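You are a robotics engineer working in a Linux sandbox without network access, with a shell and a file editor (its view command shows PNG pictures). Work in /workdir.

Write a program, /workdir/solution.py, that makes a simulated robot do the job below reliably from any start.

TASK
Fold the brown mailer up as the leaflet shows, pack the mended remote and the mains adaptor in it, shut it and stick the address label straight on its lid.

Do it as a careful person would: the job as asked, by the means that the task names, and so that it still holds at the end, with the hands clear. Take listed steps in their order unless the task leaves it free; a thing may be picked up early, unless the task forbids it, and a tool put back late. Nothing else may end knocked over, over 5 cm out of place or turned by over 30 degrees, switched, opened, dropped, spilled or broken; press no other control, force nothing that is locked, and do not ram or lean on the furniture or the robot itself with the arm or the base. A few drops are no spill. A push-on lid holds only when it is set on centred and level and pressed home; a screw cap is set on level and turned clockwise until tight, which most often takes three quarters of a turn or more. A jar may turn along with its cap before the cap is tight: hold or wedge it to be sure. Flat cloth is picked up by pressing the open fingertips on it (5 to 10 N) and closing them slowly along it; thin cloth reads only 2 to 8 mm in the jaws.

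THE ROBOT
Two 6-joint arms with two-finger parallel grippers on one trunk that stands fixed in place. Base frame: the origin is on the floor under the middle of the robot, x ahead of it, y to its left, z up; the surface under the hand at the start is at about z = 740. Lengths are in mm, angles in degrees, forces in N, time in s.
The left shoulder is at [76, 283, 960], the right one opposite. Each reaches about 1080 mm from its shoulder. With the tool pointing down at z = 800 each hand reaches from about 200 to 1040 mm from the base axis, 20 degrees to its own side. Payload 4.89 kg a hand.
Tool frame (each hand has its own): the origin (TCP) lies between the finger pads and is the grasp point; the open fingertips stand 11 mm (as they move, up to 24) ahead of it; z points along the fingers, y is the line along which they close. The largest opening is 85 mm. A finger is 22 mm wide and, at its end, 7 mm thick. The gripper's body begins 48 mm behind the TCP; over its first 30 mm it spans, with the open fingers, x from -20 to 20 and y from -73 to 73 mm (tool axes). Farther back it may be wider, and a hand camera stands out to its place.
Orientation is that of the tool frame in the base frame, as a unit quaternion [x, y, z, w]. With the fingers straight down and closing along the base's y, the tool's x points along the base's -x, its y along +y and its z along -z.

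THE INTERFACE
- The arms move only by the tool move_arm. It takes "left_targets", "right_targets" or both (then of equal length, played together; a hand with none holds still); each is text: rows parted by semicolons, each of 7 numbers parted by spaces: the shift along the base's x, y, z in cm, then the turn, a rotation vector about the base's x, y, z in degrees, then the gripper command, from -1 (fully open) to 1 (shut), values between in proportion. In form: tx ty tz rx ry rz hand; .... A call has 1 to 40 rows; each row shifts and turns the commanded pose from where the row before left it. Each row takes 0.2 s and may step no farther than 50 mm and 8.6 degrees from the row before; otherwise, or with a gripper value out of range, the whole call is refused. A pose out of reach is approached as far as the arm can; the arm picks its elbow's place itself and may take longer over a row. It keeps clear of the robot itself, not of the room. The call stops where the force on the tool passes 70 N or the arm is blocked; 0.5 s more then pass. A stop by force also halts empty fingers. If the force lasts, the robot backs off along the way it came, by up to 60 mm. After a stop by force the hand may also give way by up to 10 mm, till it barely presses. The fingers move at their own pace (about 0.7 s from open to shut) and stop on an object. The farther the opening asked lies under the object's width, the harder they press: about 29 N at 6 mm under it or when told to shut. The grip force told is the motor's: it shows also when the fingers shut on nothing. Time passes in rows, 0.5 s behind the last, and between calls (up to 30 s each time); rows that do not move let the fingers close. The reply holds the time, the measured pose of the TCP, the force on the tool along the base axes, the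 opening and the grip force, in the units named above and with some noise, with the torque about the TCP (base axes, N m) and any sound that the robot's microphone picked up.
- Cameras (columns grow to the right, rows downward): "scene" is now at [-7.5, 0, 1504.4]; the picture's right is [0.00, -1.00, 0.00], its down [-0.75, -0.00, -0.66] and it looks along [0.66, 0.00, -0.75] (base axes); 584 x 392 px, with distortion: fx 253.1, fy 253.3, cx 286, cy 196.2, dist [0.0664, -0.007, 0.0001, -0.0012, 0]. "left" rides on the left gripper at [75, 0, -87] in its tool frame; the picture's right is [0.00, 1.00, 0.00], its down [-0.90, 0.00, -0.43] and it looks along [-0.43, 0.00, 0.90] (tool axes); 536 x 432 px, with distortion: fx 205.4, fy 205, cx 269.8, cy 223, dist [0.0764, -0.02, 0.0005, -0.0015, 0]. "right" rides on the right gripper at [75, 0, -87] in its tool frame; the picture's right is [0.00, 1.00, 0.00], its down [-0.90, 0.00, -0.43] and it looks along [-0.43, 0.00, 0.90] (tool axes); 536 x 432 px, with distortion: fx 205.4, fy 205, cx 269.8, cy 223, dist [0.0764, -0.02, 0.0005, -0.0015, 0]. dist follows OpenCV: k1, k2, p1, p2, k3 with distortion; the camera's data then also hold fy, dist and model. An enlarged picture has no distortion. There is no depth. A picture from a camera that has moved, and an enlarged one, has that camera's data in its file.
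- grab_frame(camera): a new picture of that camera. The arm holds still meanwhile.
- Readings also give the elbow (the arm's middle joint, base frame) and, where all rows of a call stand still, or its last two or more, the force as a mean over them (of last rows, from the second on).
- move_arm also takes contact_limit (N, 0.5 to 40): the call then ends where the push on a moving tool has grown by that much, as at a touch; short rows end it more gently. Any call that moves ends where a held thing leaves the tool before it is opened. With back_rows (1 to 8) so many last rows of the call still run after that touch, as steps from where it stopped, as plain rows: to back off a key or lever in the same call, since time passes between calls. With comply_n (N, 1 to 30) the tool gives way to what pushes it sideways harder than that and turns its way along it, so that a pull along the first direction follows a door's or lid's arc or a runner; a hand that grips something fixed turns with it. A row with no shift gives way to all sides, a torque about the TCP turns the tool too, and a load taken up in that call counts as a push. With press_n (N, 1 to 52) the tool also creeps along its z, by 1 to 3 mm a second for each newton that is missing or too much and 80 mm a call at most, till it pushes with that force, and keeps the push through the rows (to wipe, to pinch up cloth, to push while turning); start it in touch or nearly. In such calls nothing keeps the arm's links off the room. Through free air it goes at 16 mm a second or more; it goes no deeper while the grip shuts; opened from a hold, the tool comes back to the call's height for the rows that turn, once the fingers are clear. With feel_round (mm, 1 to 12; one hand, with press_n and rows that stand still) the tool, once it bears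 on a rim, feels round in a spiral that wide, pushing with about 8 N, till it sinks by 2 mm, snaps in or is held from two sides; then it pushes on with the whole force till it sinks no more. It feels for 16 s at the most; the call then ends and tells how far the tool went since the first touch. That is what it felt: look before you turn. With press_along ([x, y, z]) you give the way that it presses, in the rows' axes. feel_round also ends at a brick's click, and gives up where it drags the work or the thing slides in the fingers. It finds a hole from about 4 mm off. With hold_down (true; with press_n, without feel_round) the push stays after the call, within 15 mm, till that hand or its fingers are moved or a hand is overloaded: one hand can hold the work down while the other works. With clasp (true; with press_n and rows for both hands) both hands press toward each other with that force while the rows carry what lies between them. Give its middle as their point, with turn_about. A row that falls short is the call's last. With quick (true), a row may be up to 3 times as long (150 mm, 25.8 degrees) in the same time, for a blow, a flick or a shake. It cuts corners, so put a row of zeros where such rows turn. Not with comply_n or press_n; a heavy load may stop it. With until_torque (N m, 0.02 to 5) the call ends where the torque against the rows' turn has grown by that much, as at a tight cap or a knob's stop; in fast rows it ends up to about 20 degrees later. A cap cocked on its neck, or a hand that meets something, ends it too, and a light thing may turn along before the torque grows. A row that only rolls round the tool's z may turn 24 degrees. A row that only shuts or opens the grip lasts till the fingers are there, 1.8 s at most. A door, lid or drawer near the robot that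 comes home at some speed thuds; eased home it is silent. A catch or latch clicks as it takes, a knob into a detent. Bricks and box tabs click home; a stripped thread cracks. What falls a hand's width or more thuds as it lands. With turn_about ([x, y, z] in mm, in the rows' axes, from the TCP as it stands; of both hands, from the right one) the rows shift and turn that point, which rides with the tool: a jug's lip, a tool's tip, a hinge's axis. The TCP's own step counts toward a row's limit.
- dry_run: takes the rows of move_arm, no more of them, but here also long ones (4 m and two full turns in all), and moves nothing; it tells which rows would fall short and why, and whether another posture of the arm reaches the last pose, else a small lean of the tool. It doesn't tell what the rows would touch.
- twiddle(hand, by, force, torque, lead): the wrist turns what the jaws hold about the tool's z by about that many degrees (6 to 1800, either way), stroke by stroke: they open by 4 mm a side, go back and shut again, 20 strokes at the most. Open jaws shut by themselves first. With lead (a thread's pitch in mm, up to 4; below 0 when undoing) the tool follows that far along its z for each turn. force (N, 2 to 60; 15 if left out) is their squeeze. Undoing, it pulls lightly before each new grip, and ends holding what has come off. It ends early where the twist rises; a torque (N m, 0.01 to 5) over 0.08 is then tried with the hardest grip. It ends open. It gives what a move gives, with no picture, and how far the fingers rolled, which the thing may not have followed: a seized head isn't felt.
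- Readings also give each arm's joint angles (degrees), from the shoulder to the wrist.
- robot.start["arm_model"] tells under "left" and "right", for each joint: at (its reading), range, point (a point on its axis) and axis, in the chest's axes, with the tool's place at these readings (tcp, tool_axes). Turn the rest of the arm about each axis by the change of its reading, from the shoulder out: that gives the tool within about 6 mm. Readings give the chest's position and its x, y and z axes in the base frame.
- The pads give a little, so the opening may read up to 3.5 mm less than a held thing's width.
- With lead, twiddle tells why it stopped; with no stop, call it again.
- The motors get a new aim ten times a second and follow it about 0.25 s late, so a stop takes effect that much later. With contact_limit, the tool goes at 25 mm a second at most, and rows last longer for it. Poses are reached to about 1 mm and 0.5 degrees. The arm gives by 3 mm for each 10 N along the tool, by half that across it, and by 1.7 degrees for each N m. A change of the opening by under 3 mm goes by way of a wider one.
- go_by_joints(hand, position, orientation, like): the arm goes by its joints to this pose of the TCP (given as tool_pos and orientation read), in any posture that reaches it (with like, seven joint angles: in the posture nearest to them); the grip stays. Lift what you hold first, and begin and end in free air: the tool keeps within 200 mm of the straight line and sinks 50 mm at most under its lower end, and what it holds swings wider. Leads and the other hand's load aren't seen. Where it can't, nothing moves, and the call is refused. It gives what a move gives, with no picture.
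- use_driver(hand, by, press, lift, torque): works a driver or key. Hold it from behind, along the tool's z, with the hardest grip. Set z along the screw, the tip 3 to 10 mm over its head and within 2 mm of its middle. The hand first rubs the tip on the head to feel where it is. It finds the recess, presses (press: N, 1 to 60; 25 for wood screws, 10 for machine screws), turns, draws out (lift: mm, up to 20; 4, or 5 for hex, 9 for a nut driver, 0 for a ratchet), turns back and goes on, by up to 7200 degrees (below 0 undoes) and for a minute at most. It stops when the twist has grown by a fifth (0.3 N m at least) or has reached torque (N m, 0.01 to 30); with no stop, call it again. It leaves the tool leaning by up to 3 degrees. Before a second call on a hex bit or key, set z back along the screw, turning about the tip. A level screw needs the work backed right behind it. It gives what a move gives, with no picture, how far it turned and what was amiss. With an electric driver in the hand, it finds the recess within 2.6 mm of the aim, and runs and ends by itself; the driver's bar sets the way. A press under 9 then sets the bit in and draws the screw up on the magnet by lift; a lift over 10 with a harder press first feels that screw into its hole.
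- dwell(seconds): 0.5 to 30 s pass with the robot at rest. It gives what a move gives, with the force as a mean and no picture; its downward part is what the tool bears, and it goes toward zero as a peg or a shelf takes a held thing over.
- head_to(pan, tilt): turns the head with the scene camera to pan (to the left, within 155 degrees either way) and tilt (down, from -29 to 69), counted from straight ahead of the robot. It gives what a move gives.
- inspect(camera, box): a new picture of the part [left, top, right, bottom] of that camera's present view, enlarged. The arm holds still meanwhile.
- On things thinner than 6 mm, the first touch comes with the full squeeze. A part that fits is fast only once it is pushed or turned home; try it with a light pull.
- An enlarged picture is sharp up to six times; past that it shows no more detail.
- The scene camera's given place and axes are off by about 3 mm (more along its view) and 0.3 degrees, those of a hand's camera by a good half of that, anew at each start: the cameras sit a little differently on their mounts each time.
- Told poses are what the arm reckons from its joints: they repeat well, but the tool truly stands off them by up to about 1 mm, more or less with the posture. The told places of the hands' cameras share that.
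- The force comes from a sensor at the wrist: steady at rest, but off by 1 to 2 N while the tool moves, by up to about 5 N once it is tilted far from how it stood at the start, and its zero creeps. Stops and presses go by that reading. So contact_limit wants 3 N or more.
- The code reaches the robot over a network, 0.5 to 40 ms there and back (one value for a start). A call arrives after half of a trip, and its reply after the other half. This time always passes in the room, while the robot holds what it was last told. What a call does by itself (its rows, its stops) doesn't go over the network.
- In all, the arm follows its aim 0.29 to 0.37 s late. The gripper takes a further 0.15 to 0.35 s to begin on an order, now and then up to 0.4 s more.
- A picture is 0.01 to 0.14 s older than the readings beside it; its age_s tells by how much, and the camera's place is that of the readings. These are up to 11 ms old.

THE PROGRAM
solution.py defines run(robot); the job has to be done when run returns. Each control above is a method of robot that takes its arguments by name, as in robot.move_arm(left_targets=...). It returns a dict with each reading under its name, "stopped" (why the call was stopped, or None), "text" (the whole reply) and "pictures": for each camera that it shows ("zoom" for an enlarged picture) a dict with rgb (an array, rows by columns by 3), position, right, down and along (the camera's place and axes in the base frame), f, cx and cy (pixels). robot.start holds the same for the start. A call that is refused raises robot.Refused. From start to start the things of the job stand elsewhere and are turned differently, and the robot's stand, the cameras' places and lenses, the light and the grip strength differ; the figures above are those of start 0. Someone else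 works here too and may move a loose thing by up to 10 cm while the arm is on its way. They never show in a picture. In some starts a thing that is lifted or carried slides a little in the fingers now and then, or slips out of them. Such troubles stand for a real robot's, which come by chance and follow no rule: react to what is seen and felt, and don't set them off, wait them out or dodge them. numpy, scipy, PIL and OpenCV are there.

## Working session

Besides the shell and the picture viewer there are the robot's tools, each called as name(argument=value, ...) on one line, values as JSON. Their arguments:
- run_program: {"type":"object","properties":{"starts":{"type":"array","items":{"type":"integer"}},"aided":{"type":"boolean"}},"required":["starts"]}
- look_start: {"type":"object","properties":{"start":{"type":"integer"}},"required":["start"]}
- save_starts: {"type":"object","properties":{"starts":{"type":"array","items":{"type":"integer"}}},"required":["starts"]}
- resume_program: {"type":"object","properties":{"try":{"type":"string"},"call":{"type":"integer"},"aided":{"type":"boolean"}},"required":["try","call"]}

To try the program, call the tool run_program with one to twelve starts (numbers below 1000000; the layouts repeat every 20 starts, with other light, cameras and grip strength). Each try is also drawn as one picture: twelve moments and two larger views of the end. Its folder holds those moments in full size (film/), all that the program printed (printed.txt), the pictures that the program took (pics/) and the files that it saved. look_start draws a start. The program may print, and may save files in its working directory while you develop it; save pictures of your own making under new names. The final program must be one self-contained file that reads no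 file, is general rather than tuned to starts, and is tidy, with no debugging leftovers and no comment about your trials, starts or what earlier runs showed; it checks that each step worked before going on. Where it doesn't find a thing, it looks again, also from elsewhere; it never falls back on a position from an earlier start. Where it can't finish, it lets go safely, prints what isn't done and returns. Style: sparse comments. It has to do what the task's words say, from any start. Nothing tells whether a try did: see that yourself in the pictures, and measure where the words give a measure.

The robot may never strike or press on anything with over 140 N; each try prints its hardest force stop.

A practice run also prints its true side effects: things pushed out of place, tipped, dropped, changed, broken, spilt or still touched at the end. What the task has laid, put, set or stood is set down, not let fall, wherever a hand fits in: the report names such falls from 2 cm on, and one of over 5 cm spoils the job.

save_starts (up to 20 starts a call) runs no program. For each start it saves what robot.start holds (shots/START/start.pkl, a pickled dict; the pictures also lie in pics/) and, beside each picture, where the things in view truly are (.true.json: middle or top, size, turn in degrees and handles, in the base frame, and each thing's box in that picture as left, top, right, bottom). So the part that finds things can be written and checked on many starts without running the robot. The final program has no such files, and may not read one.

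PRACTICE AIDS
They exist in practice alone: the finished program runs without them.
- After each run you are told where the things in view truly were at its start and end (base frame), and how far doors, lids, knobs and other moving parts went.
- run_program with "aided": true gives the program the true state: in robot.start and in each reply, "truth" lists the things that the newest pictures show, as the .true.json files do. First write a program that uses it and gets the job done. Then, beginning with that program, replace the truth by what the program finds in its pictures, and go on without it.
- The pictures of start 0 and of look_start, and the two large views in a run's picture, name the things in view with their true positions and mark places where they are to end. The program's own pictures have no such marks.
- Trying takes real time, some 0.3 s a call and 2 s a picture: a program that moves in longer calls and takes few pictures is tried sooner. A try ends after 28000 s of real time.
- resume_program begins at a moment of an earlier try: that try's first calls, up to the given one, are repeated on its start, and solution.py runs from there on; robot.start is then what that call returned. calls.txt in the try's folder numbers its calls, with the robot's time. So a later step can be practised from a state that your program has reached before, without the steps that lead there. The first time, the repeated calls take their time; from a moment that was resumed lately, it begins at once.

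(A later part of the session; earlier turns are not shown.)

```bash
cd /workdir/dev; cat see.py find.py
```

```text
TABLE_Z, TABLE_DEPTH = 740.0, 560.0
BRIGHT, WARM, YELLOW = np.eye(3)
CARD = BRIGHT + 4 * YELLOW


class View:
    """A picture as maps of brightness, warmth and yellowness; NaN where the arms are in the way."""

    def __init__(self, picture, arms, camera='scene', mount=np.zeros(6)):
        self.told = vec(*picture['position']), vec(picture['right'], picture['down'], picture['along'])
        self.camera = camera
        self.remount(mount)
        self.focal = vec(picture['f'], picture.get('fy', picture['f']))
        self.middle = vec(picture['cx'], picture['cy'])
        self.lens = vec(*picture.get('dist', (0, 0, 0, 0, 0)))
        r, g, b = np.log(picture['rgb'].astype(np.float32) + 4).transpose(2, 0, 1)
        self.maps = np.dstack([g, cv2.GaussianBlur(r - b, (0, 0), 0.7), cv2.GaussianBlur(2 * g - r - b, (0, 0), 0.9)])
        flat = (np.dstack(np.meshgrid(*map(np.arange, g.shape[::-1]))) - self.middle) / self.focal
        flat = cv2.undistortPoints(flat.reshape(-1, 1, 2), np.eye(3), self.lens).reshape(flat.shape)
        rays = np.dstack([flat, np.ones(g.shape)]) @ self.axes
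        rays /= np.linalg.norm(rays, axis=-1, keepdims=True)
        for *centre, radius in arms:
            off = centre - self.eye
            if off @ off > 70 ** 2:
                self.maps[rays @ off > math.sqrt(max(0, off @ off - (radius * 1.1 + 6) ** 2))] = np.nan

    def remount(self, mount):
        """Corrects the told place by a shift and a turn in the camera's own axes."""
        eye, axes = self.told
        self.mount, self.eye, self.axes = mount, eye + mount[:3] @ axes, turn(*mount[3:]).T @ axes

    def pixels(self, points):
        d = (points - self.eye) @ self.axes.T
        flat = d[..., :2] / np.maximum(d[..., 2:], 1.0)
        x, y = np.moveaxis(flat * np.minimum(1, 1.75 / (np.linalg.norm(flat, axis=-1, keepdims=True) + 1e-9)), -1, 0)
        k1, k2, p1, p2, k3 = self.lens
        r = x * x + y * y
        s = 1 + r * (k1 + r * (k2 + r * k3))
        return np.stack([x * s + 2 * p1 * x * y + p2 * (r + 2 * x * x),
                         y * s + 2 * p2 * x * y + p1 * (r + 2 * y * y)], -1) * self.focal + self.middle

    def sample(self, pixels):
        return cv2.remap(self.maps, pixels.astype(np.float32), None, cv2.INTER_LINEAR, borderValue=(np.nan,) * 3)

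    def read(self, points):
        """The maps at a 2D array of points."""
        return self.sample(self.pixels(points))

    def onto(self, points, z):
        """Where the lines of sight through the points meet a level plane."""
        rays = points - self.eye
        return self.eye + rays * ((z - self.eye[2]) / np.minimum(rays[..., 2:], -1.0))


class Chart:
    """A grid of square cells on the table."""

    def __init__(self, frame, low, high, cell):
        self.frame, self.low, self.cell = frame, vec(*low), cell
        self.u, self.v = np.meshgrid(np.arange(low[0], high[0], cell), np.arange(low[1], high[1], cell))

    def points(self, height=0.0):
        return self.frame.at(np.dstack([self.u, self.v, self.u * 0 + height]))

    def cells(self, points):
        return (self.frame.local(points)[..., :2] - self.low) / self.cell

    def fill(self, polygons, grow=0.0):
        mask = np.zeros(self.u.shape, np.uint8)
        for polygon in polygons:
            cv2.fillPoly(mask, [np.round(self.cells(polygon) * 16).astype(np.int32)], 1, shift=4)
        return self.distance(mask) <= grow if grow else mask > 0

    def distance(self, mask):
        return cv2.distanceTransform((mask == 0).astype(np.uint8), cv2.DIST_L2, 5) * self.cell

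    def pick(self, grid, points):
        at = np.round(self.cells(points)).astype(int)
        return grid[np.clip(at[..., 1], 0, grid.shape[0] - 1), np.clip(at[..., 0], 0, grid.shape[1] - 1)]


def find_table(views):
    """The table's front left corner, from the corner that its warm wood makes with the cold wall behind it."""
    chart = Chart(Frame(550, 0, TABLE_Z, 0), (-900, -900), (900, 900), 4.0)
    warmth = [view.read(chart.points()) @ WARM for view in views]
    middle = (chart.u.shape[0] - 1) / 2

    def best(yaw):
        spin = cv2.getRotationMatrix2D((middle, middle), yaw, 1)
        score = 0
        for w in warmth:
            w = cv2.warpAffine(w, spin, w.shape, borderValue=np.nan)
            back, end = (np.clip(np.nan_to_num(np.roll(w, k, axis) - np.roll(w, -k, axis)) - 0.3, 0, None) for k, axis in ((3, 0), (-3, 1)))
            score = score + np.sqrt(np.maximum(cv2.blur(back, (110, 1), anchor=(0, 0)) * cv2.blur(end, (1, 60), anchor=(0, 59)), 0))
        _, top, _, at = cv2.minMaxLoc(score)
        return top, yaw, (vec(*at) - middle) * chart.cell

    rough = max(map(best, np.arange(-180.0, 0.0, 2.0)), key=lambda found: found[0])[1]
    score, yaw, corner = max(map(best, rough + np.arange(-2, 2.1, 0.5)), key=lambda found: found[0])
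    if score < 0.08:
        return None
    return Frame(*Frame(*chart.frame.o - (2, 2, 0), yaw).at((corner[0], corner[1] - TABLE_DEPTH, 0))[:2], TABLE_Z, yaw)


def rectangle(width, length, height=0.0, v=0.0):
    return vec((-1, -1, 0), (1, -1, 0), (1, 1, 0), (-1, 1, 0)) * (width / 2, length / 2, 0) + (0, v, height)


def block(width, length, height, v=0.0):
    foot, top = rectangle(width, length, 0, v), rectangle(width, length, height, v)
    return [vec(foot[k - 1], foot[k], top[k], top[k - 1]) for k in range(4)] + [top]


def beads(polygon, step):
    """Points along a polygon's sides, the way each side runs, and its number."""
    found = []
    for k, (a, b) in enumerate(zip(polygon, np.roll(polygon, -1, 0))):
        n = max(1, round(np.linalg.norm(b - a) / step))
        found += [(a + (b - a) * (i + 0.5) / n, unit(b - a), k) for i in range(n)]
    return [np.array(column) for column in zip(*found)]


def search(views, chart, feature, points, normals, groups, yaws):
    """The place on the chart where the feature falls off across an outline, in its weakest group of points too."""
    slopes = []
    for view in views:
        slope = np.dstack(np.gradient(view.read(chart.points(points[:, 2].mean())) @ feature)[::-1])
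        slopes.append(slope / np.sqrt(dot(slope, slope) + 0.08 ** 2))
    slope = np.nansum(slopes, 0) / np.maximum(np.isfinite(slopes).sum(0), 1)
    slope = cv2.GaussianBlur(slope.astype(np.float32), (0, 0), 1.0)
    half = int(np.linalg.norm(points[:, :2], axis=1).max() / chart.cell) + 2
    best = -np.inf, None
    for yaw in yaws:
        cells = np.round(points @ turn(z=-yaw) / chart.cell).astype(int) + half
        scores = []
        for group in np.unique(groups):
            kernel, mine = np.zeros((2 * half + 1, 2 * half + 1, 2), np.float32), groups == group
            np.add.at(kernel, (cells[mine, 1], cells[mine, 0]), -(normals[mine] @ turn(z=-yaw))[:, :2] / mine.sum())
            scores.append(sum(cv2.filter2D(slope[..., k], -1, kernel[..., k], borderType=cv2.BORDER_CONSTANT) for k in (0, 1)))
        _, score, _, (i, j) = cv2.minMaxLoc(0.7 * np.min(scores, 0) + 0.3 * np.mean(scores, 0))
        if score > best[0]:
            best = score, Frame(*chart.frame.at((chart.u[j, i], chart.v[j, i], 0)), chart.frame.yaw + yaw)
    return best


def rim(view, frame, faces, chosen):
    """Points on the visible edges of the chosen faces, their outward direction in the picture, and the face of each."""
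    painted = np.full(2 * np.array(view.maps.shape[:2]), len(faces), np.uint8)
    lows = vec(*[face[:, 2].min() for face in faces], -np.inf)
    for k in sorted(range(len(faces)), key=lambda k: (k in chosen and lows[k] > 10, faces[k][:, 2].max())):
        outline = np.vstack([np.linspace(a, b, 5) for a, b in zip(faces[k], np.roll(faces[k], -1, 0))])
        cv2.fillPoly(painted, [np.round(view.pixels(frame.at(outline)) * 32).astype(np.int32)], k, shift=4)
    found = []
    for k in chosen:
        points, along, _ = beads(faces[k], 6.0)
        at = view.pixels(frame.at(points))
        along = view.pixels(frame.at(points + along)) - at
        normals = along[:, ::-1] * (1, -1) / np.sqrt(dot(along, along) + 1e-9)
        normals *= np.sign(dot(normals, at - view.pixels(frame.at(faces[k].mean(0)))))
        inner, outer = (cv2.remap(painted, ((at + normals * d) * 2)[None].astype(np.float32), None, cv2.INTER_NEAREST, borderValue=len(faces))[0]
                        for d in (-1.2, 3.0))
        keep = np.isin(inner, chosen) & ~np.isin(outer, chosen) & (lows[outer] < lows[k] - 30)
        found.append((points[keep], normals[keep], np.full(keep.sum(), k)))
    return [np.concatenate(column) for column in zip(*found)]


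def edges(view, points, normals, feature, reach):
    """For the points in sight: how many mm off the feature's steepest fall lies, and how that depends on the point."""
    at = view.pixels(points)
    change = np.hstack([dot(view.pixels(points + move) - at, normals) for move in np.eye(3)])
    scale = np.hypot(change[:, 0], change[:, 1]) + 1e-9
    step = np.clip(reach * scale / 8, 0.3, None)
    ticks = np.arange(-12, 13)
    profile = view.sample(at[:, None] + normals[:, None] * (step[:, None] * ticks)[..., None]) @ feature
    fall = profile[:, :-6] - profile[:, 6:] + 2 * (profile[:, 2:-4] - profile[:, 4:-2])
    seen = np.isfinite(fall).all(1) & (scale > 0.1)
    fall = np.nan_to_num(fall)
    top = np.argmax(fall[:, 1:-1] * (1 - 0.4 * (ticks[4:-4] / 8) ** 2), 1) + 1
    a, b, c = (fall[np.arange(len(top)), top + k] for k in (-1, 0, 1))
    off = (top - 9 + np.clip((c - a) / (2 * (2 * b - a - c) + 1e-6), -0.5, 0.5)) * step / scale
    return seen, off, change / scale[:, None], b, scale


class Fit:
    """Shifts and turns a frame till the edges of the chosen faces lie on edges in the pictures.
    With learn, the cameras' mounts are fitted too."""

    def __init__(self, views, frame, faces, chosen, feature, reaches=(12, 7, 4, 3), learn=False):
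        self.frame, self.found, self.faces = frame, np.zeros(0, bool), np.zeros(0, int)
        for reach in reaches:
            rows = [row for view in views for row in self.measure(view, faces, chosen, feature, reach, learn)]
            if not rows:
                break
            off, change, steep, scale, self.faces = (np.concatenate(column) for column in zip(*rows))
            mounts = [next((v.mount for v in views if v.camera == hand), np.zeros(6)) * learn for hand in HANDS]
            prior = np.diag(vec(0.3, 0.3, 0.3, 3, *2 * [0.2, 0.2, 0.2, 20, 20, 20]))
            trust = np.clip(steep / 0.25 - 0.4, 0, 1) * np.minimum(scale, 1.0) ** 2
            move = np.zeros(16)
            for width in reach * vec(1, 0.6, 0.4, 0.3, 0.3):
                weighted = change.T * trust / (1 + ((off - change @ move) / width) ** 2) ** 2
                move = np.linalg.solve(weighted @ change + prior, weighted @ off - prior @ vec(0, 0, 0, 0, *mounts[0], *mounts[1]))
            self.frame = Frame(*self.frame.o + (move[0], move[1], 0), self.frame.yaw + math.degrees(move[2] / 100))
            self.found = (steep > 0.15) & (np.abs(off - change @ move) < 1.5 + 1 / scale)
            for view in views if learn else ():
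                view.remount(view.mount + move[4:].reshape(2, 6)[HANDS.index(view.camera)])

    def measure(self, view, faces, chosen, feature, reach, learn):
        points, normals, names = rim(view, self.frame, faces, chosen)
        if len(points):
            points = self.frame.at(points)
            seen, off, slope, steep, scale = edges(view, points, normals, feature, reach)
            camera = -np.hstack([slope @ view.axes.T, np.radians(np.cross(points - view.eye, slope) @ view.axes.T)]) * learn
            change = np.hstack([slope[:, :2], np.cross(points - self.frame.o, slope)[:, 2:] / 100, 1 / scale[:, None],
                                *(camera * (view.camera == hand) for hand in HANDS)])
            yield off[seen], change[seen], steep[seen], scale[seen], names[seen]

    def share(self, faces=None, least=12):
        """How much of the edges in sight was found; NaN where too little is in sight."""
        found = self.found if faces is None else self.found[np.isin(self.faces, faces)]
        return found.mean() if len(found) >= least else np.nan


PANELS = {'base': (None, None, rectangle(201.8, 118)[:, :2]),
          'front': ('base', (0, -1, 59), vec((-97.5, -59), (-97.5, -124), (97.5, -124), (97.5, -59))),
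          'back': ('base', (0, 1, 59), vec((-97.5, 59), (97.5, 59), (97.5, 124), (-97.5, 124))),
          'lid': ('back', (0, 1, 124), rectangle(178.6, 114.5, v=181.25)[:, :2]),
          'flap': ('lid', (0, 1, 238.5), vec((-85, 238.5), (85, 238.5), (85, 275), (78.5, 290), (63, 296.5), (-63, 296.5), (-78.5, 290), (-85, 275)))}
for s in (-1, 1):
    PANELS['wing', s] = 'lid', (s, 0, 89.3), vec((89.3, 126), (100, 128), (110, 133), (125, 146), (145, 174), (145, 211), (89.3, 231)) * (s, 1)
    PANELS['wall', s] = 'base', (s, 0, 100.9), vec((100.9, -60.3), (165.8, -60.3), (165.8, 60.3), (100.9, 60.3)) * (s, 1)
    PANELS['top', s] = ('wall', s), (s, 0, 165.8), vec((164.3, -59), (174.1, -59), (174.1, 59), (164.3, 59)) * (s, 1)
    PANELS['inner', s] = ('top', s), (s, 0, 172.6), vec((172.6, -56), (236, -53), (236, 53), (172.6, 56)) * (s, 1)
    for e in (-1, 1):
        PANELS['ear', s, e] = ('front', 'back')[e > 0], (s, 0, 97.4), vec((97.4, 62), (148, 62), (151.7, 66), (151.7, 106), (126.5, 120), (97.4, 122)) * (s, e)
NAMES = list(PANELS)


def mailer_faces(angles):
    """The upper sides of the mailer's panels, with its creases bent by these angles."""
    faces = []
    for name, (_, _, outline) in PANELS.items():
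        face = np.column_stack([outline, np.zeros(len(outline))])
        while name != 'base':
            parent, (u, v, far), _ = PANELS[name]
            out = vec(u, v, 0)
            face = (face - out * far) @ turn(*np.cross(out, UP) * angles.get(name, 0)).T + out * far
            name = parent
        faces.append(face + UP * 3)
    return faces


def find_mailer(views, table, angles, last):
    """Looks for the mailer's outline as the first view would show it at its last place."""
    chart = Chart(HERE, (-400, -400), (400, 400), 2.0)
    card = chart.fill([last.local(views[0].onto(last.at(face), TABLE_Z)) for face in mailer_faces(angles)], 2)
    card = cv2.GaussianBlur(cv2.erode(np.float32(card), np.ones((3, 3))), (0, 0), 1.5)
    j, i = max(cv2.findContours(np.uint8(card > 0.5), cv2.RETR_EXTERNAL, cv2.CHAIN_APPROX_NONE)[0], key=len)[::3, 0].T[::-1]
    normals = -np.column_stack([*(slope[j, i] for slope in np.gradient(card)[::-1]), 0 * i])
    points = np.column_stack([chart.u[j, i], chart.v[j, i], 0 * i])
    yaws = last.yaw - table.yaw + np.arange(-45, 46, 2.5) if angles else np.arange(0, 360, 2.5)
    return search(views, Chart(table, (-120, -120), (900, 620), 5.0), CARD, points, normals / np.sqrt(dot(normals, normals)), 0 * i, yaws)


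def find_block(views, table, size, feature, period=180):
    points, along, sides = beads(rectangle(*size), 4.0)
    inner = (np.abs(points[:, :2]) < vec(*size[:2]) / 2 - 6).any(1)
    chart = Chart(table, (-20, -60), (900, TABLE_DEPTH + 10), 4.0)
    return search(views, chart, feature, points[inner], np.cross(along, UP)[inner], sides[inner], np.arange(0, period, 4.0))


def is_sure(name, angles):
    """Whether a panel's place is known well enough to fit: it lies flat, or a locked side holds it."""
    locked = [angles.get(('wall', s)) == 90 for s in (-1, 1)]
    if all(locked) and (name in ('front', 'back') or name == 'lid' and angles['lid'] == 90):
        return True
    while name != 'base':
        if angles.get(name, 0) and not (name[0] in ('wall', 'top', 'inner') and locked[name[1] > 0]):
            return False
        name = PANELS[name][0]
    return True


def fit_item(views, guess, name):
    return Fit(views, guess, block(*ITEMS[name]), range(5), -WARM, (10, 7, 5, 4, 3))


def find_label(views, table):
    """The white square, turned so that its feeder lies behind it."""
    _, square = find_block(views, table, (92, 92, LABEL[0, 2]), BRIGHT, 90)
    behind = Chart(HERE, (-50, 55), (51, 91), 5.0).points(LABEL[0, 2])

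    def warmth(place):
        values = vec(*[view.read(place.at(behind)) @ WARM for view in views])
        return np.nanmean(values) if np.isfinite(values).any() else np.inf

    fit = Fit(views, min((square.moved(0, 0, a) for a in (0, 90, 180, 270)), key=warmth), [LABEL], [0], BRIGHT, (6, 4, 3))
    return fit.frame if fit.share() > 0.75 else None
```

```bash
cd /workdir/dev; cat plan.py work.py
```

```text
ITEMS = {'remote': (42, 152, 16), 'adaptor': (43, 83, 23)}
LABEL, FEEDER = rectangle(92, 92, 75.2), (120, 118, 75, 36.7)
CAMERA = {-1: 0.0, 0: 90.0, 1: 180.0}


def stance(u, v, w, lean_u, lean_v, twist, gap=0.0):
    return HERE.pose((u, v, w), attitude(lean_u, lean_v, twist), gap)


def hull(points):
    corners = cv2.convexHull(np.vstack(points)[:, :2].astype(np.float32))[:, 0]
    return np.column_stack([corners, np.zeros(len(corners))])


class Stage:
    """A part of the job: the creases that it leaves bent, where it needs table under it, and the hands' outermost poses."""

    def __init__(self, name, angles, spots, pins, works, sides=(1,)):
        self.name, self.angles = name, angles
        self.spots = vec(*[(u * s, v, 0) for u, v in spots for s in sides], *rectangle(230, 160))
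        flip = lambda s, u, v, w, lean_u, lean_v, twist, gap=0: stance(u * s, v, w, lean_u * s, lean_v, 90 + (twist - 90) * s, gap)
        self.pairs = [{HAND[-s]: flip(s, *pin), HAND[s]: flip(s, *work)} for s in sides for pin in pins for work in works]


def side_stage(s):
    works = [(142, -62, 35, 0, -5, -8, 55), (142, 62, 35, 0, 5, 188, 55), (58, -40, 35, 0, -5, 150), (58, 40, 35, 0, 5, 30),
             (254, 0, 0, -2, 0, 180), (195, 0, 52, 20, 0, 180), (218, 0, 40, 45, 0, 90, 52), (110, 24, 27, 0, -42, 90, 17),
             (110, 24, 20, -16, -42, 90, 17)]
    angles = {('ear', s, -1): 88, ('ear', s, 1): 88, ('wall', s): 90, ('top', s): 90, ('inner', s): 90}
    return Stage(HAND[s] + ' side', angles, [(258, 0)], [(-30, 0, 7, -22, 0, 0)], works, (s,))


STAGES = [Stage('wings', {('wing', -1): 92, ('wing', 1): 92}, [(168, 192)], [(-15, 192, 7, -20, 0, 0)],
                [(164, 192, 0, -2, 0, 180), (150, 192, 0, 8, 0, 180)], (-1, 1)),
          Stage('tuck flap', {'flap': 53}, [(0, 319)], [(0, 315, 0, -22, -2, 90)], [(0, 145, 3, 22, 0, 90)]),
          Stage('back wall', {'back': 82, 'lid': -57}, [(0, 240)], [(-25, -15, 7, -15, -25, 90)],
                [(89, 172, 10, 0, 22, 90, 40), (89, 122, 50, 0, -60, 90), (89, 70, 114, 0, -58, 90), (89, 23, 68, 0, -26, 90)]),
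          Stage('front wall', {'front': 85}, [(0, -75)], [(22, -143, 0, -15, 2, 90), (-35, -20, 20, -20, -12, 90)], [(38, 20, 7, 22, 0, 180)]),
          side_stage(1), side_stage(-1),
          Stage('lid', {'back': 90, 'front': 88, 'lid': 90, 'flap': 90}, [], [(-107, -10, 67, -15, 0, 0)],
                [(89, 116, 130, 0, 20, 90, 40), (89, 0, 160, 0, -57, 90), (25, 60, 180, 0, 15, 180, 85), (25, 0, 70, 0, 15, 180, 48),
                 (56, -30, 78, 0, -55, 0), (56, -5, 128, 0, -55, 0)])]


def angles_before(number):
    return {name: angle for stage in STAGES[:number] for name, angle in stage.angles.items()}


def footprint(number, spots=True):
    return hull(mailer_faces(angles_before(number)) + [STAGES[number].spots] * spots)


class Site:
    """The table, what stands on it, and what room that leaves."""

    def __init__(self, table):
        self.table, self.label, self.items = table, None, {}
        self.chart = Chart(table, (-300, -300), (1100, 640), 4.0)
        self.top = (self.chart.u > 4) & (self.chart.v > 4) & (self.chart.v < TABLE_DEPTH - 8)
        self.inside = self.chart.distance(~self.top)
        self.tall = self.clutter = np.full(self.top.shape, 999.0)

    def map(self, views):
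        """Charts what is neither wood, card nor a known thing. Large things count as tall."""
        known = [frame.at(face) for name, frame in self.items.items() for face in block(*ITEMS[name])]
        known += [self.label.at(face) for face in block(*FEEDER) + [LABEL]]
        cold = np.zeros(self.top.shape, np.uint8)
        for view in views:
            warmth = view.read(self.chart.points()) @ WARM
            hidden = self.chart.fill([view.onto(face, TABLE_Z) for face in known], 18)
            cold |= (warmth < np.nanmedian(warmth[self.top]) - 0.25) & ~hidden & (self.inside > 16)
        cold = cv2.morphologyEx(cold, cv2.MORPH_OPEN, np.ones((2, 2)))
        cv2.drawContours(cold, cv2.findContours(cold, cv2.RETR_EXTERNAL, cv2.CHAIN_APPROX_SIMPLE)[0], -1, 1, -1)
        large = cv2.morphologyEx(cold, cv2.MORPH_OPEN, np.ones((21, 21)))
        self.tall = np.minimum(self.chart.distance(np.maximum.accumulate(cold & (self.chart.distance(large) < 25))), 999)
        self.clutter = np.minimum(self.chart.distance(cold), self.tall)

    def to_feeder(self, points):
        if self.label is None:
            return np.full(points.shape[:-1], 999.0)
        return np.linalg.norm(np.maximum(np.abs(self.label.local(points) - (0, 25, 0)) - (60, 71, 76), 0), axis=-1)

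    def room(self, hand, pose, feeder=True):
        """The arm's shape, and the least room that it has to its limits, to the robot and to the fixed things."""
        shape, room = balls(hand, pose)
        centres, radius = shape[..., :-6, :3], shape[..., :-6, 3]
        x, y, z = np.moveaxis(centres, -1, 0)
        _, deep, high = np.moveaxis(self.table.local(centres), -1, 0)
        gaps = [np.hypot(np.maximum(x - 145, 0), np.maximum(z - 910, 0)), np.hypot(x + 20, y) - 80,
                TABLE_DEPTH + np.where(high + radius > 270, -15, 18) - deep, np.where(np.arange(x.shape[-1]) > 5, high, 999),
                np.hypot(self.chart.pick(self.tall, centres), np.maximum(high - 285, 0))] + [self.to_feeder(centres)] * feeder
        return shape, np.minimum(room, (np.min(gaps, 0) - radius).min(-1))

    def room_both(self, poses):
        """The hands themselves are left out of the room between the arms: their poses see to that."""
        (a, left), (b, right) = (self.room(hand, poses[hand]) for hand in HANDS)
        return np.min([left, right, spacing(a[..., 15:, :], b), spacing(a, b[..., 15:, :])], 0)

    def room_flat(self, outline):
        """The room between a flat outline and the fixed things."""
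        wall = TABLE_DEPTH + 18 - self.table.local(outline)[..., 1]
        return np.min([wall, self.chart.pick(self.clutter, outline), self.to_feeder(outline)], 0).min(-1)

    def margins(self, number, places):
        """How well each of the places suits a stage, in mm of room."""
        origins, turns = np.array([place.o for place in places]), np.array([place.R for place in places])
        put = lambda points: origins[:, None] + points @ turns.transpose(0, 2, 1)
        along, deep, _ = np.moveaxis(self.table.local(put(STAGES[number].spots)), -1, 0)
        least = np.minimum(np.min([along, deep, TABLE_DEPTH - deep], 0).min(-1) + 15, self.room_flat(put(beads(footprint(number, False), 20)[0])) - 4)
        for pair in STAGES[number].pairs:
            good = least > -10
            poses = {h: Pose(origins[good] + turns[good] @ p.p, turns[good] @ p.R, p.gap) for h, p in pair.items()}
            least[good] = np.min([least[good], self.room_both(poses), *(self.room(h, p.shifted(UP * 70))[1] + 8 for h, p in poses.items())], 0)
        return least

    def crowding(self, number, places):
        """For each place, how many of the items lie in the mailer's way."""
        outline = footprint(number)[:, :2].astype(np.float32)
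        rims = [frame.at(beads(rectangle(*ITEMS[name][:2]), 30)[0]) for name, frame in self.items.items()]
        return vec(*[sum(any(cv2.pointPolygonTest(outline, p, True) > -6 for p in place.local(points)[:, :2]) for points in rims) for place in places])

    def way(self, number, start, goal):
        """Places from start to goal, with the shift ahead of the turn or behind it if the fixed things call for that."""
        swing, shares = wrap(goal.yaw - start.yaw), np.linspace(0, 1, 3 + int(start.offset(goal, 300) / 25))
        ways = [[Frame(*start.o + (goal.o - start.o) * min(1, t * max(1, lead)), start.yaw + swing * min(1, t * max(1, 1 / lead))) for t in shares]
                for lead in (1, 2, 0.5, 5, 0.2)]
        outline = beads(footprint(number, False), 20)[0]
        return max(ways, key=lambda places: min(15, *(self.room_flat(place.at(outline)) for place in places[1:])))

    def chain(self, number, start):
        """Places for the stages from this one on, as few as will do: a list of (stages, way there)."""
        places = [self.table.moved(*p) for p in itertools.product(range(140, 480, 20), range(80, 400, 15), range(-60, 61, 10))]
        margins = np.array([self.margins(k, places) for k in range(number, len(STAGES))])
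        chain = []
        while len(margins):
            least = np.minimum.accumulate(margins)
            count = max(1, int((least.max(1) >= 13).sum()))
            score = np.minimum(least[count - 1], 35) - 0.03 * vec(*[start.offset(place) for place in places]) + 10 * (least[count - 1] >= 13)
            best = np.argsort(-score)[:30]
            goal = places[best[np.argmax(score[best] - 4 * self.crowding(number, [places[k] for k in best]))]]
            chain.append((range(number, number + count), self.way(number, start, goal)))
            number, start, margins = number + count, goal, margins[count:]
        return chain

    def swept(self, chain):
        moving = [place.at(footprint(stages[0], False)) for stages, places in chain for place in places]
        return self.chart.fill(moving + [places[-1].at(footprint(number)) for stages, places in chain for number in stages])

    def lies_in(self, name, zone):
        return self.chart.pick(self.chart.distance(zone), self.items[name].at(beads(rectangle(*ITEMS[name][:2]), 10)[0])).min() < 8

    def spots(self, name, zone):
        """Free places for an item and the fingers beside it, the best first."""
        others = self.chart.fill([frame.at(rectangle(*ITEMS[other][:2])) for other, frame in self.items.items() if other != name], 22)
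        free = np.min([self.chart.distance(zone | others), self.inside + 8, self.clutter, self.to_feeder(self.chart.points()) - 15], 0)
        outline = np.vstack([beads(rectangle(*ITEMS[name][:2]), 20)[0], rectangle(66, 22)])
        places = [self.table.moved(*p) for p in itertools.product(range(30, 800, 15), range(30, 530, 15), range(0, 180, 15))]
        room = self.chart.pick(free, np.array([place.at(outline) for place in places])).min(1)
        score = np.minimum(room, 32) - 0.015 * vec(*[self.items[name].offset(place, 40, 180) for place in places])
        return [places[k] for k in np.argsort(-score) if room[k] > 10]


GIVE = 0.25


class Grip:
    """A hand's hold on an item, across its width, with the tool pitched along its length."""

    def __init__(self, hand, name, pitch):
        self.hand, self.name, self.pitch, self.width = hand, name, pitch, ITEMS[name][0]

    def pose(self, R, underside=(0, 0, 0)):
        height = {'remote': 5.0, 'adaptor': 12.0}[self.name] + 0.15 * abs(self.pitch)
        return HERE.pose(underside - R[:, 2] * height, R @ turn(y=self.pitch), self.width)


class Worker:
    """Finds the things, gets the hands about, and shifts things on the table."""

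    def __init__(self, robot):
        self.robot, self.arms = robot, Arms(robot)
        self.mounts = {hand: np.zeros(6) for hand in HANDS}
        self.site = self.box = self.holder = self.load = None
        self.angles = {}

    def look(self, hands=HANDS):
        self.arms.wait(0.5)
        return [View(self.robot.grab_frame(camera=h)['pictures'][h], self.arms.shapes(), h, self.mounts[h]) for h in hands]

    def lookout(self, hand, place, height, twist=90.0):
        toward = unit(place.local(SHOULDER[hand])[:2])
        poses = [place.pose((0, 0, 0), attitude(*toward * lean, twist), z=height) for lean in range(0, 43, 6)]
        return poses[np.argmax(np.minimum(self.site.room(hand, stack(poses))[1], 20))]

    def look_over(self, point, apart, height, twists=(90.0, 90.0)):
        """Pictures from both hands, one on each side of a point on the table."""
        middle = Frame(*point[:2], TABLE_Z, self.site.table.yaw)
        pairs = [{h: self.lookout(h, middle.moved(SIDE[h] * (apart / 2 + wide), 0), height, twist) for h, twist in zip(HANDS, twists)}
                 for wide in (0, 30, 60, 90, 120)]
        self.travel(max(pairs, key=lambda pair: min(self.site.room_both(pair), 15)))
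        return self.look()

    def fit_mailer(self, views, guess, **options):
        sure = [k for k, name in enumerate(NAMES) if is_sure(name, self.angles)]
        return Fit(views, guess, mailer_faces(self.angles), sure, CARD, **options)

    def spot_item(self, views, name):
        width, length, height = ITEMS[name]
        _, guess = find_block(views, self.site.table, (width, length, 0.6 * height), -WARM)
        fit = fit_item(views, guess, name)
        return fit.frame if fit.share() > 0.6 else None

    def survey(self):
        table = find_table([View(self.robot.start['pictures']['scene'], self.arms.shapes())])
        for pan in (-30, 20, -55):
            if table is None:
                self.robot.head_to(pan=pan, tilt=45)
                table = find_table([View(self.robot.grab_frame(camera='scene')['pictures']['scene'], self.arms.shapes())])
        if table is None:
            raise Trouble('the table was not found')
        self.site = site = Site(table)
        for along, deep in ((410, 215), (340, 150), (470, 290)):
            self.rise(HANDS, 320)
            views = self.look_over(table.at((along, deep, 0)), 420, 380) + self.look_over(table.at((along - 20, deep, 0)), 260, 380, (0, 180))
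            mailer = self.fit_mailer(views, find_mailer(views, table, {}, table.moved(0, 0))[1], learn=True)
            if not mailer.share() > 0.75:
                continue
            self.box, self.mounts = mailer.frame, {view.camera: view.mount for view in views}
            self.site = site = Site(find_table(views) or table)
            site.label, site.items = find_label(views, table), {name: self.spot_item(views, name) for name in ITEMS}
            if site.label and all(site.items.values()):
                return site.map(views)
            site.items = {}
        raise Trouble('the mailer, the remote, the adaptor and the label were not all found')

    def overview(self):
        """Finds the mailer afresh from above, and returns the pictures."""
        for shift in ((0, 0, 0), (60, -70, 0), (-60, 70, 0)):
            views = self.look_over(self.box.at((0, 40, 0)) + self.site.table.R @ shift, 260, 300)
            fit = self.fit_mailer(views, self.box)
            if not fit.share() > 0.75:
                fit = self.fit_mailer(views, find_mailer(views, self.site.table, self.angles, self.box)[1])
            if fit.share() > 0.7:
                self.box = fit.frame
                return views
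        raise Trouble('the mailer was not found again')

    def fix(self, hands=HANDS):
        """Corrects the mailer's place from where the hands are."""
        fit = self.fit_mailer(self.look(hands), self.box, reaches=(7, 4, 3))
        if fit.share() < 0.5 or fit.frame.offset(self.box, 100) > 14:
            raise Slip('the mailer is not where it was')
        if fit.share() >= 0.5:
            self.box = fit.frame

    def seek(self, name):
        """Finds an item afresh, first where it was last."""
        last, table = self.site.items[name], self.site.table
        for point in (last.o, table.at((250, 200, 0)), table.at((300, 380, 0)), table.at((550, 200, 0))):
            found = self.spot_item(self.look_over(point, 260, 330), name)
            if found:
                self.site.items[name] = found
                return found
        raise Trouble('the %s was not found again' % name)

    def safe(self):
        return max(90.0, 25 + max(face[:, 2].max() for face in mailer_faces(self.angles)))

    def over(self, pose, height):
        tip = pose.p[2] + pose.R[2, 2] * tip_reach(pose.gap)
        return pose.shifted(UP * max(0.0, TABLE_Z + height - tip))

    def rise(self, hands, height):
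        arms = self.arms
        if self.holder and self.holder[0] in hands:
            self.let_up()
        paths = {h: self.over(arms.aim[h], height) for h in hands}
        paths = {h: pose for h, pose in paths.items() if pose.p[2] > arms.aim[h].p[2] + 1}
        if paths:
            arms.move(paths)
        for h in paths:
            arms.sync(h)

    def aside(self, hand, other):
        """A resting pose, clear of the other hand's pose."""
        outward = -SIDE[hand]
        poses = [Frame(*SHOULDER[hand][:2], TABLE_Z, outward * a).pose((380, 0, 320), attitude()) for a in range(0, 61, 12)]
        shapes, room = self.site.room(hand, stack(poses))
        return poses[np.argmax(2 * np.minimum(room, 25) + np.minimum(spacing(shapes, balls(HAND[outward], other)[0]), 170) / 4)]

    def alone(self, hand, pose):
        other = HAND[-SIDE[hand]]
        return {hand: pose, other: self.aside(other, pose)}

    def room_along(self, paths):
        poses = self.arms.spread({h: paths.get(h, [self.arms.aim[h]]) for h in HANDS}, 30.0)
        (a, left), (b, right) = (self.site.room(h, stack(poses[h])) for h in HANDS)
        return np.min([left, right, spacing(a, b)], 0)

    def travel(self, goals, height=None):
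        """Brings the hands over their goals, above the things on the table and past each other."""
        arms, height = self.arms, height or self.safe()
        self.rise(goals, height)
        goals = {h: self.over(goal, height) for h, goal in goals.items()}
        ways = {}
        for h, goal in goals.items():
            now, rest = arms.aim[h], self.aside(h, arms.aim[HAND[-SIDE[h]]]).opened(goal.gap)
            ways[h] = [[goal]], [[goal, goal], [now, goal], [rest, goal], [self.over(now, 320), self.over(goal, 320)]]
        routes = [dict(zip(goals, paths)) for k in (0, 1) for paths in itertools.product(*(ways[h][k] for h in goals))]
        routes = [{h: path + [goals[h]] * (path[-1] is not goals[h]) for h, path in route.items()} for route in routes]
        best = -np.inf, None
        for route in routes:
            room = self.room_along(route)
            lack = room.min() - min(15, room[0] - 3, room[-1] - 3)
            best = max(best, (lack, route), key=lambda pair: pair[0])
            if lack >= 0:
                break
        if best[0] < -25:
            raise Trouble('the hands have no way past each other')
        if arms.move(best[1]):
            raise Slip('a hand was stopped on its way')

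    def hold(self, hand, pose, newtons, brace=(0, 0)):
        """Pins the card down with a fingertip, braced against the push to come."""
        arms = self.arms
        arms.settle(hand, pose.shifted(UP * 8), 10)
        zero = arms.force(hand)
        arms.move({hand: pose.shifted(-UP * 1.5)}, 5)
        self.holder = hand, arms.tip(hand)
        self.bear(hand, UP * newtons - self.box.R @ vec(*brace, 0), (0.7, 1), zero)
        if (arms.force(hand) - zero)[2] < newtons / 3:
            raise Slip('the finger found no card to hold')
        arms.push(hand, -UP, newtons, [arms.aim[hand]] * 3, hold_down=True)
        self.follow()

    def bear(self, hand, force, shares, zero):
        """Leans on what the hand touches till it is pushed back with this force."""
        arms = self.arms
        for share in shares:
            miss = force * share - (arms.force(hand) - zero)
            arms.move({hand: arms.aim[hand].shifted(-miss * GIVE * (1, 1, 1.3))}, 3)

    def let_up(self):
        hand, self.holder = self.holder[0], None
        self.arms.move({hand: self.arms.aim[hand].shifted(UP * 22)}, 6)
        self.arms.sync(hand)

    def follow(self):
        """The card moves with the finger that holds it down."""
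        hand, was = self.holder
        now = self.arms.tip(hand)
        self.box.o[:2] += (now - was)[:2]
        self.holder = hand, now

    def pinch(self, hand, what):
        self.arms.grip(hand, 0)
        if not 1.5 < self.arms.gap(hand) < 8:
            raise Slip('the fingers missed the ' + what)

    def let_go(self, hand, gap, back):
        self.arms.grip(hand, gap)
        self.arms.move({hand: self.arms.aim[hand].shifted(-self.arms.aim[hand].R[:, 2] * back)}, 15)

    def drag(self, places):
        """Takes the mailer through the places, or as far as the hands can in one go."""
        arms, site, upright = self.arms, self.site, 'front' in self.angles
        if upright:
            grips = [{h: stance(0, -62.5, 42, 0, -3, twist, 30)} for h in HANDS for twist in (0, 180)]
        else:
            twist = 90 + wrap(site.table.yaw - places[len(places) // 2].yaw)
            spots = vec((-133, 0), (133, 0), (-204, 0), (204, 0), (0, -91), *[(0, 181)] * ('back' not in self.angles))
            grips = [{'left': stance(*a, 3, *unit(a - b) * lean, twist), 'right': stance(*b, 3, *unit(b - a) * lean, twist)}
                     for a, b in itertools.permutations(spots, 2) if np.linalg.norm(a - b) > 220 for lean in (0, 15)]

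        def merit(grip):
            poses = {h: stack([place.carry(pose) for place in places]) for h, pose in grip.items()}
            rooms = [site.room(h, pose)[1] for h, pose in poses.items()]
            rooms += [site.chart.pick(site.inside, pose.p + 24 * pose.R[..., 2]) - 8 for pose in poses.values() if not upright]
            room = np.minimum.accumulate(np.min(rooms + [site.room_both(poses)] if len(poses) > 1 else rooms, 0))
            return int((room > 3).sum()), room[room > 3].min(initial=60)

        grip = max(grips, key=merit)
        places = places[1:min(merit(grip)[0], 99 if upright else 10)]
        if not places:
            raise Trouble('the mailer is out of reach')
        goals = {h: self.box.carry(pose) for h, pose in grip.items()}
        self.travel(self.alone(*goals.popitem()) if upright else goals)
        self.fix(list(grip))
        zero = {}
        for h, pose in grip.items():
            arms.settle(h, self.box.carry(pose).shifted(UP * 8 * (not upright)), 10)
            zero[h] = arms.force(h)[2]
            if upright:
                self.pinch(h, 'front wall')
        sink = {h: 0.0 for h in grip}
        for place in [self.box] * 3 * (not upright) + places:
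            arms.move({h: place.carry(pose).shifted(-UP * sink[h]).opened(0) for h, pose in grip.items()}, 8)
            sink = {h: sink[h] + (12 + zero[h] - arms.force(h)[2]) * GIVE * (not upright) for h in grip}
        self.box = self.box.toward(places[-1], 1 if upright else 0.72)
        for h in grip if upright else ():
            self.let_go(h, 24, 45)
        self.overview()

    def grasps(self, grip, places):
        """For each place, the room at the better way round to grasp an item there, and that grasp."""
        ways = [[place.carry(grip.pose(attitude(0, 0, twist))) for place in places] for twist in (90, 270)]
        rooms = np.array([np.min([self.site.room(grip.hand, stack(way).shifted(UP * up))[1] for up in (0, 120)], 0) for way in ways])
        return rooms.max(0), [ways[k][i] for i, k in enumerate(rooms.argmax(0))]

    def grips(self, name):
        """The ways in which an item can be taken where it lies."""
        grips = [Grip(hand, name, pitch) for pitch in (0, 18, -18) for hand in HANDS]
        grips = [self.load] if self.load else [grip for grip in grips if self.grasps(grip, [self.site.items[name]])[0][0] > 0]
        if not grips:
            raise Trouble('the %s is out of reach' % name)
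        return grips

    def pick(self, grip):
        arms, hand, name = self.arms, grip.hand, grip.name
        ready = lambda: self.grasps(grip, [self.site.items[name]])[1][0].opened(grip.width + 24)
        self.travel(self.alone(hand, ready()))
        for height in (None, 50):
            if height:
                arms.settle(hand, self.over(ready(), height), 20)
            fit = fit_item(self.look([hand]), self.site.items[name], name)
            if fit.share() < 0.5:
                self.seek(name)
                raise Slip('the %s is not where it was' % name)
            self.site.items[name] = fit.frame
        arms.settle(hand, self.over(ready(), 40))
        arms.settle(hand, ready(), 8)
        arms.grip(hand, 0)
        if abs(arms.gap(hand) - grip.width) > 5:
            raise Slip('the fingers missed the ' + name)
        self.load = grip
        arms.move({hand: arms.aim[hand].shifted(UP * 30)}, 8)
        self.check_load()

    def check_load(self):
        grip = self.load
        if self.arms.gap(grip.hand) < grip.width - 8:
            self.load = None
            self.seek(grip.name)
            raise Slip('the %s slipped out' % grip.name)

    def set_down(self, goal, play):
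        """Lowers the load till it touches, and lets it go."""
        arms, grip, goal = self.arms, self.load, goal.opened(0)
        arms.settle(grip.hand, goal.shifted(UP * 20), 10)
        self.check_load()
        arms.touch(grip.hand, goal.shifted(-UP), 5)
        self.load = None
        self.let_go(grip.hand, grip.width + play, 85)

    def park(self, name, zone):
        """Sets an item down out of the mailer's way."""
        spots, options = self.site.spots(name, zone), []
        for grip in self.grips(name) if spots else ():
            rooms, poses = self.grasps(grip, spots)
            options += [(k + 20 * abs(grip.pitch), grip, spots[k], poses[k].opened(0)) for k in np.flatnonzero(rooms > 12)[:1]]
        if not options:
            raise Trouble('there is no place to put the %s aside' % name)
        _, grip, spot, goal = min(options, key=lambda option: option[0])
        if not self.load:
            self.pick(grip)
        self.travel(self.alone(grip.hand, goal), self.safe() + 10)
        self.check_load()
        self.set_down(goal, 20)
        self.site.items[name] = spot

    def make_room(self, number):
        """Moves the items and the mailer as far as a stage needs it."""
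        site = self.site
        if number and site.margins(number, [self.box])[0] >= 4:
            chain = [([number], [self.box])]
        else:
            chain = site.chain(number, self.box)
        zone = site.swept(chain)
        for name in sorted(site.items, key=lambda name: not self.load or name != self.load.name):
            if site.lies_in(name, zone) or self.load:
                self.park(name, zone)
        stages, (*_, goal) = chain[0]
        for _ in range(8):
            off = self.box.offset(goal)
            if off < 12 or off < 30 and min(site.margins(k, [self.box])[0] for k in stages) > 10:
                return
            self.drag(site.way(number, self.box, self.box.toward(goal, 1 if 'front' in self.angles else 1 + min(0.35, 15 / off))))
        if site.margins(number, [self.box])[0] < 0:
            raise Trouble('the mailer could not be brought within reach')

    def withdraw(self):
        """Lets go of the card and takes the hands up."""
        for hand in HANDS:
            if not self.holder or self.holder[0] != hand:
                self.arms.sync(hand)
                if 0.3 < self.arms.gap(hand) < 25 and self.arms.aim[hand].gap < 1:
                    self.let_go(hand, 25, 40)
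        self.rise(HANDS, self.safe())
```

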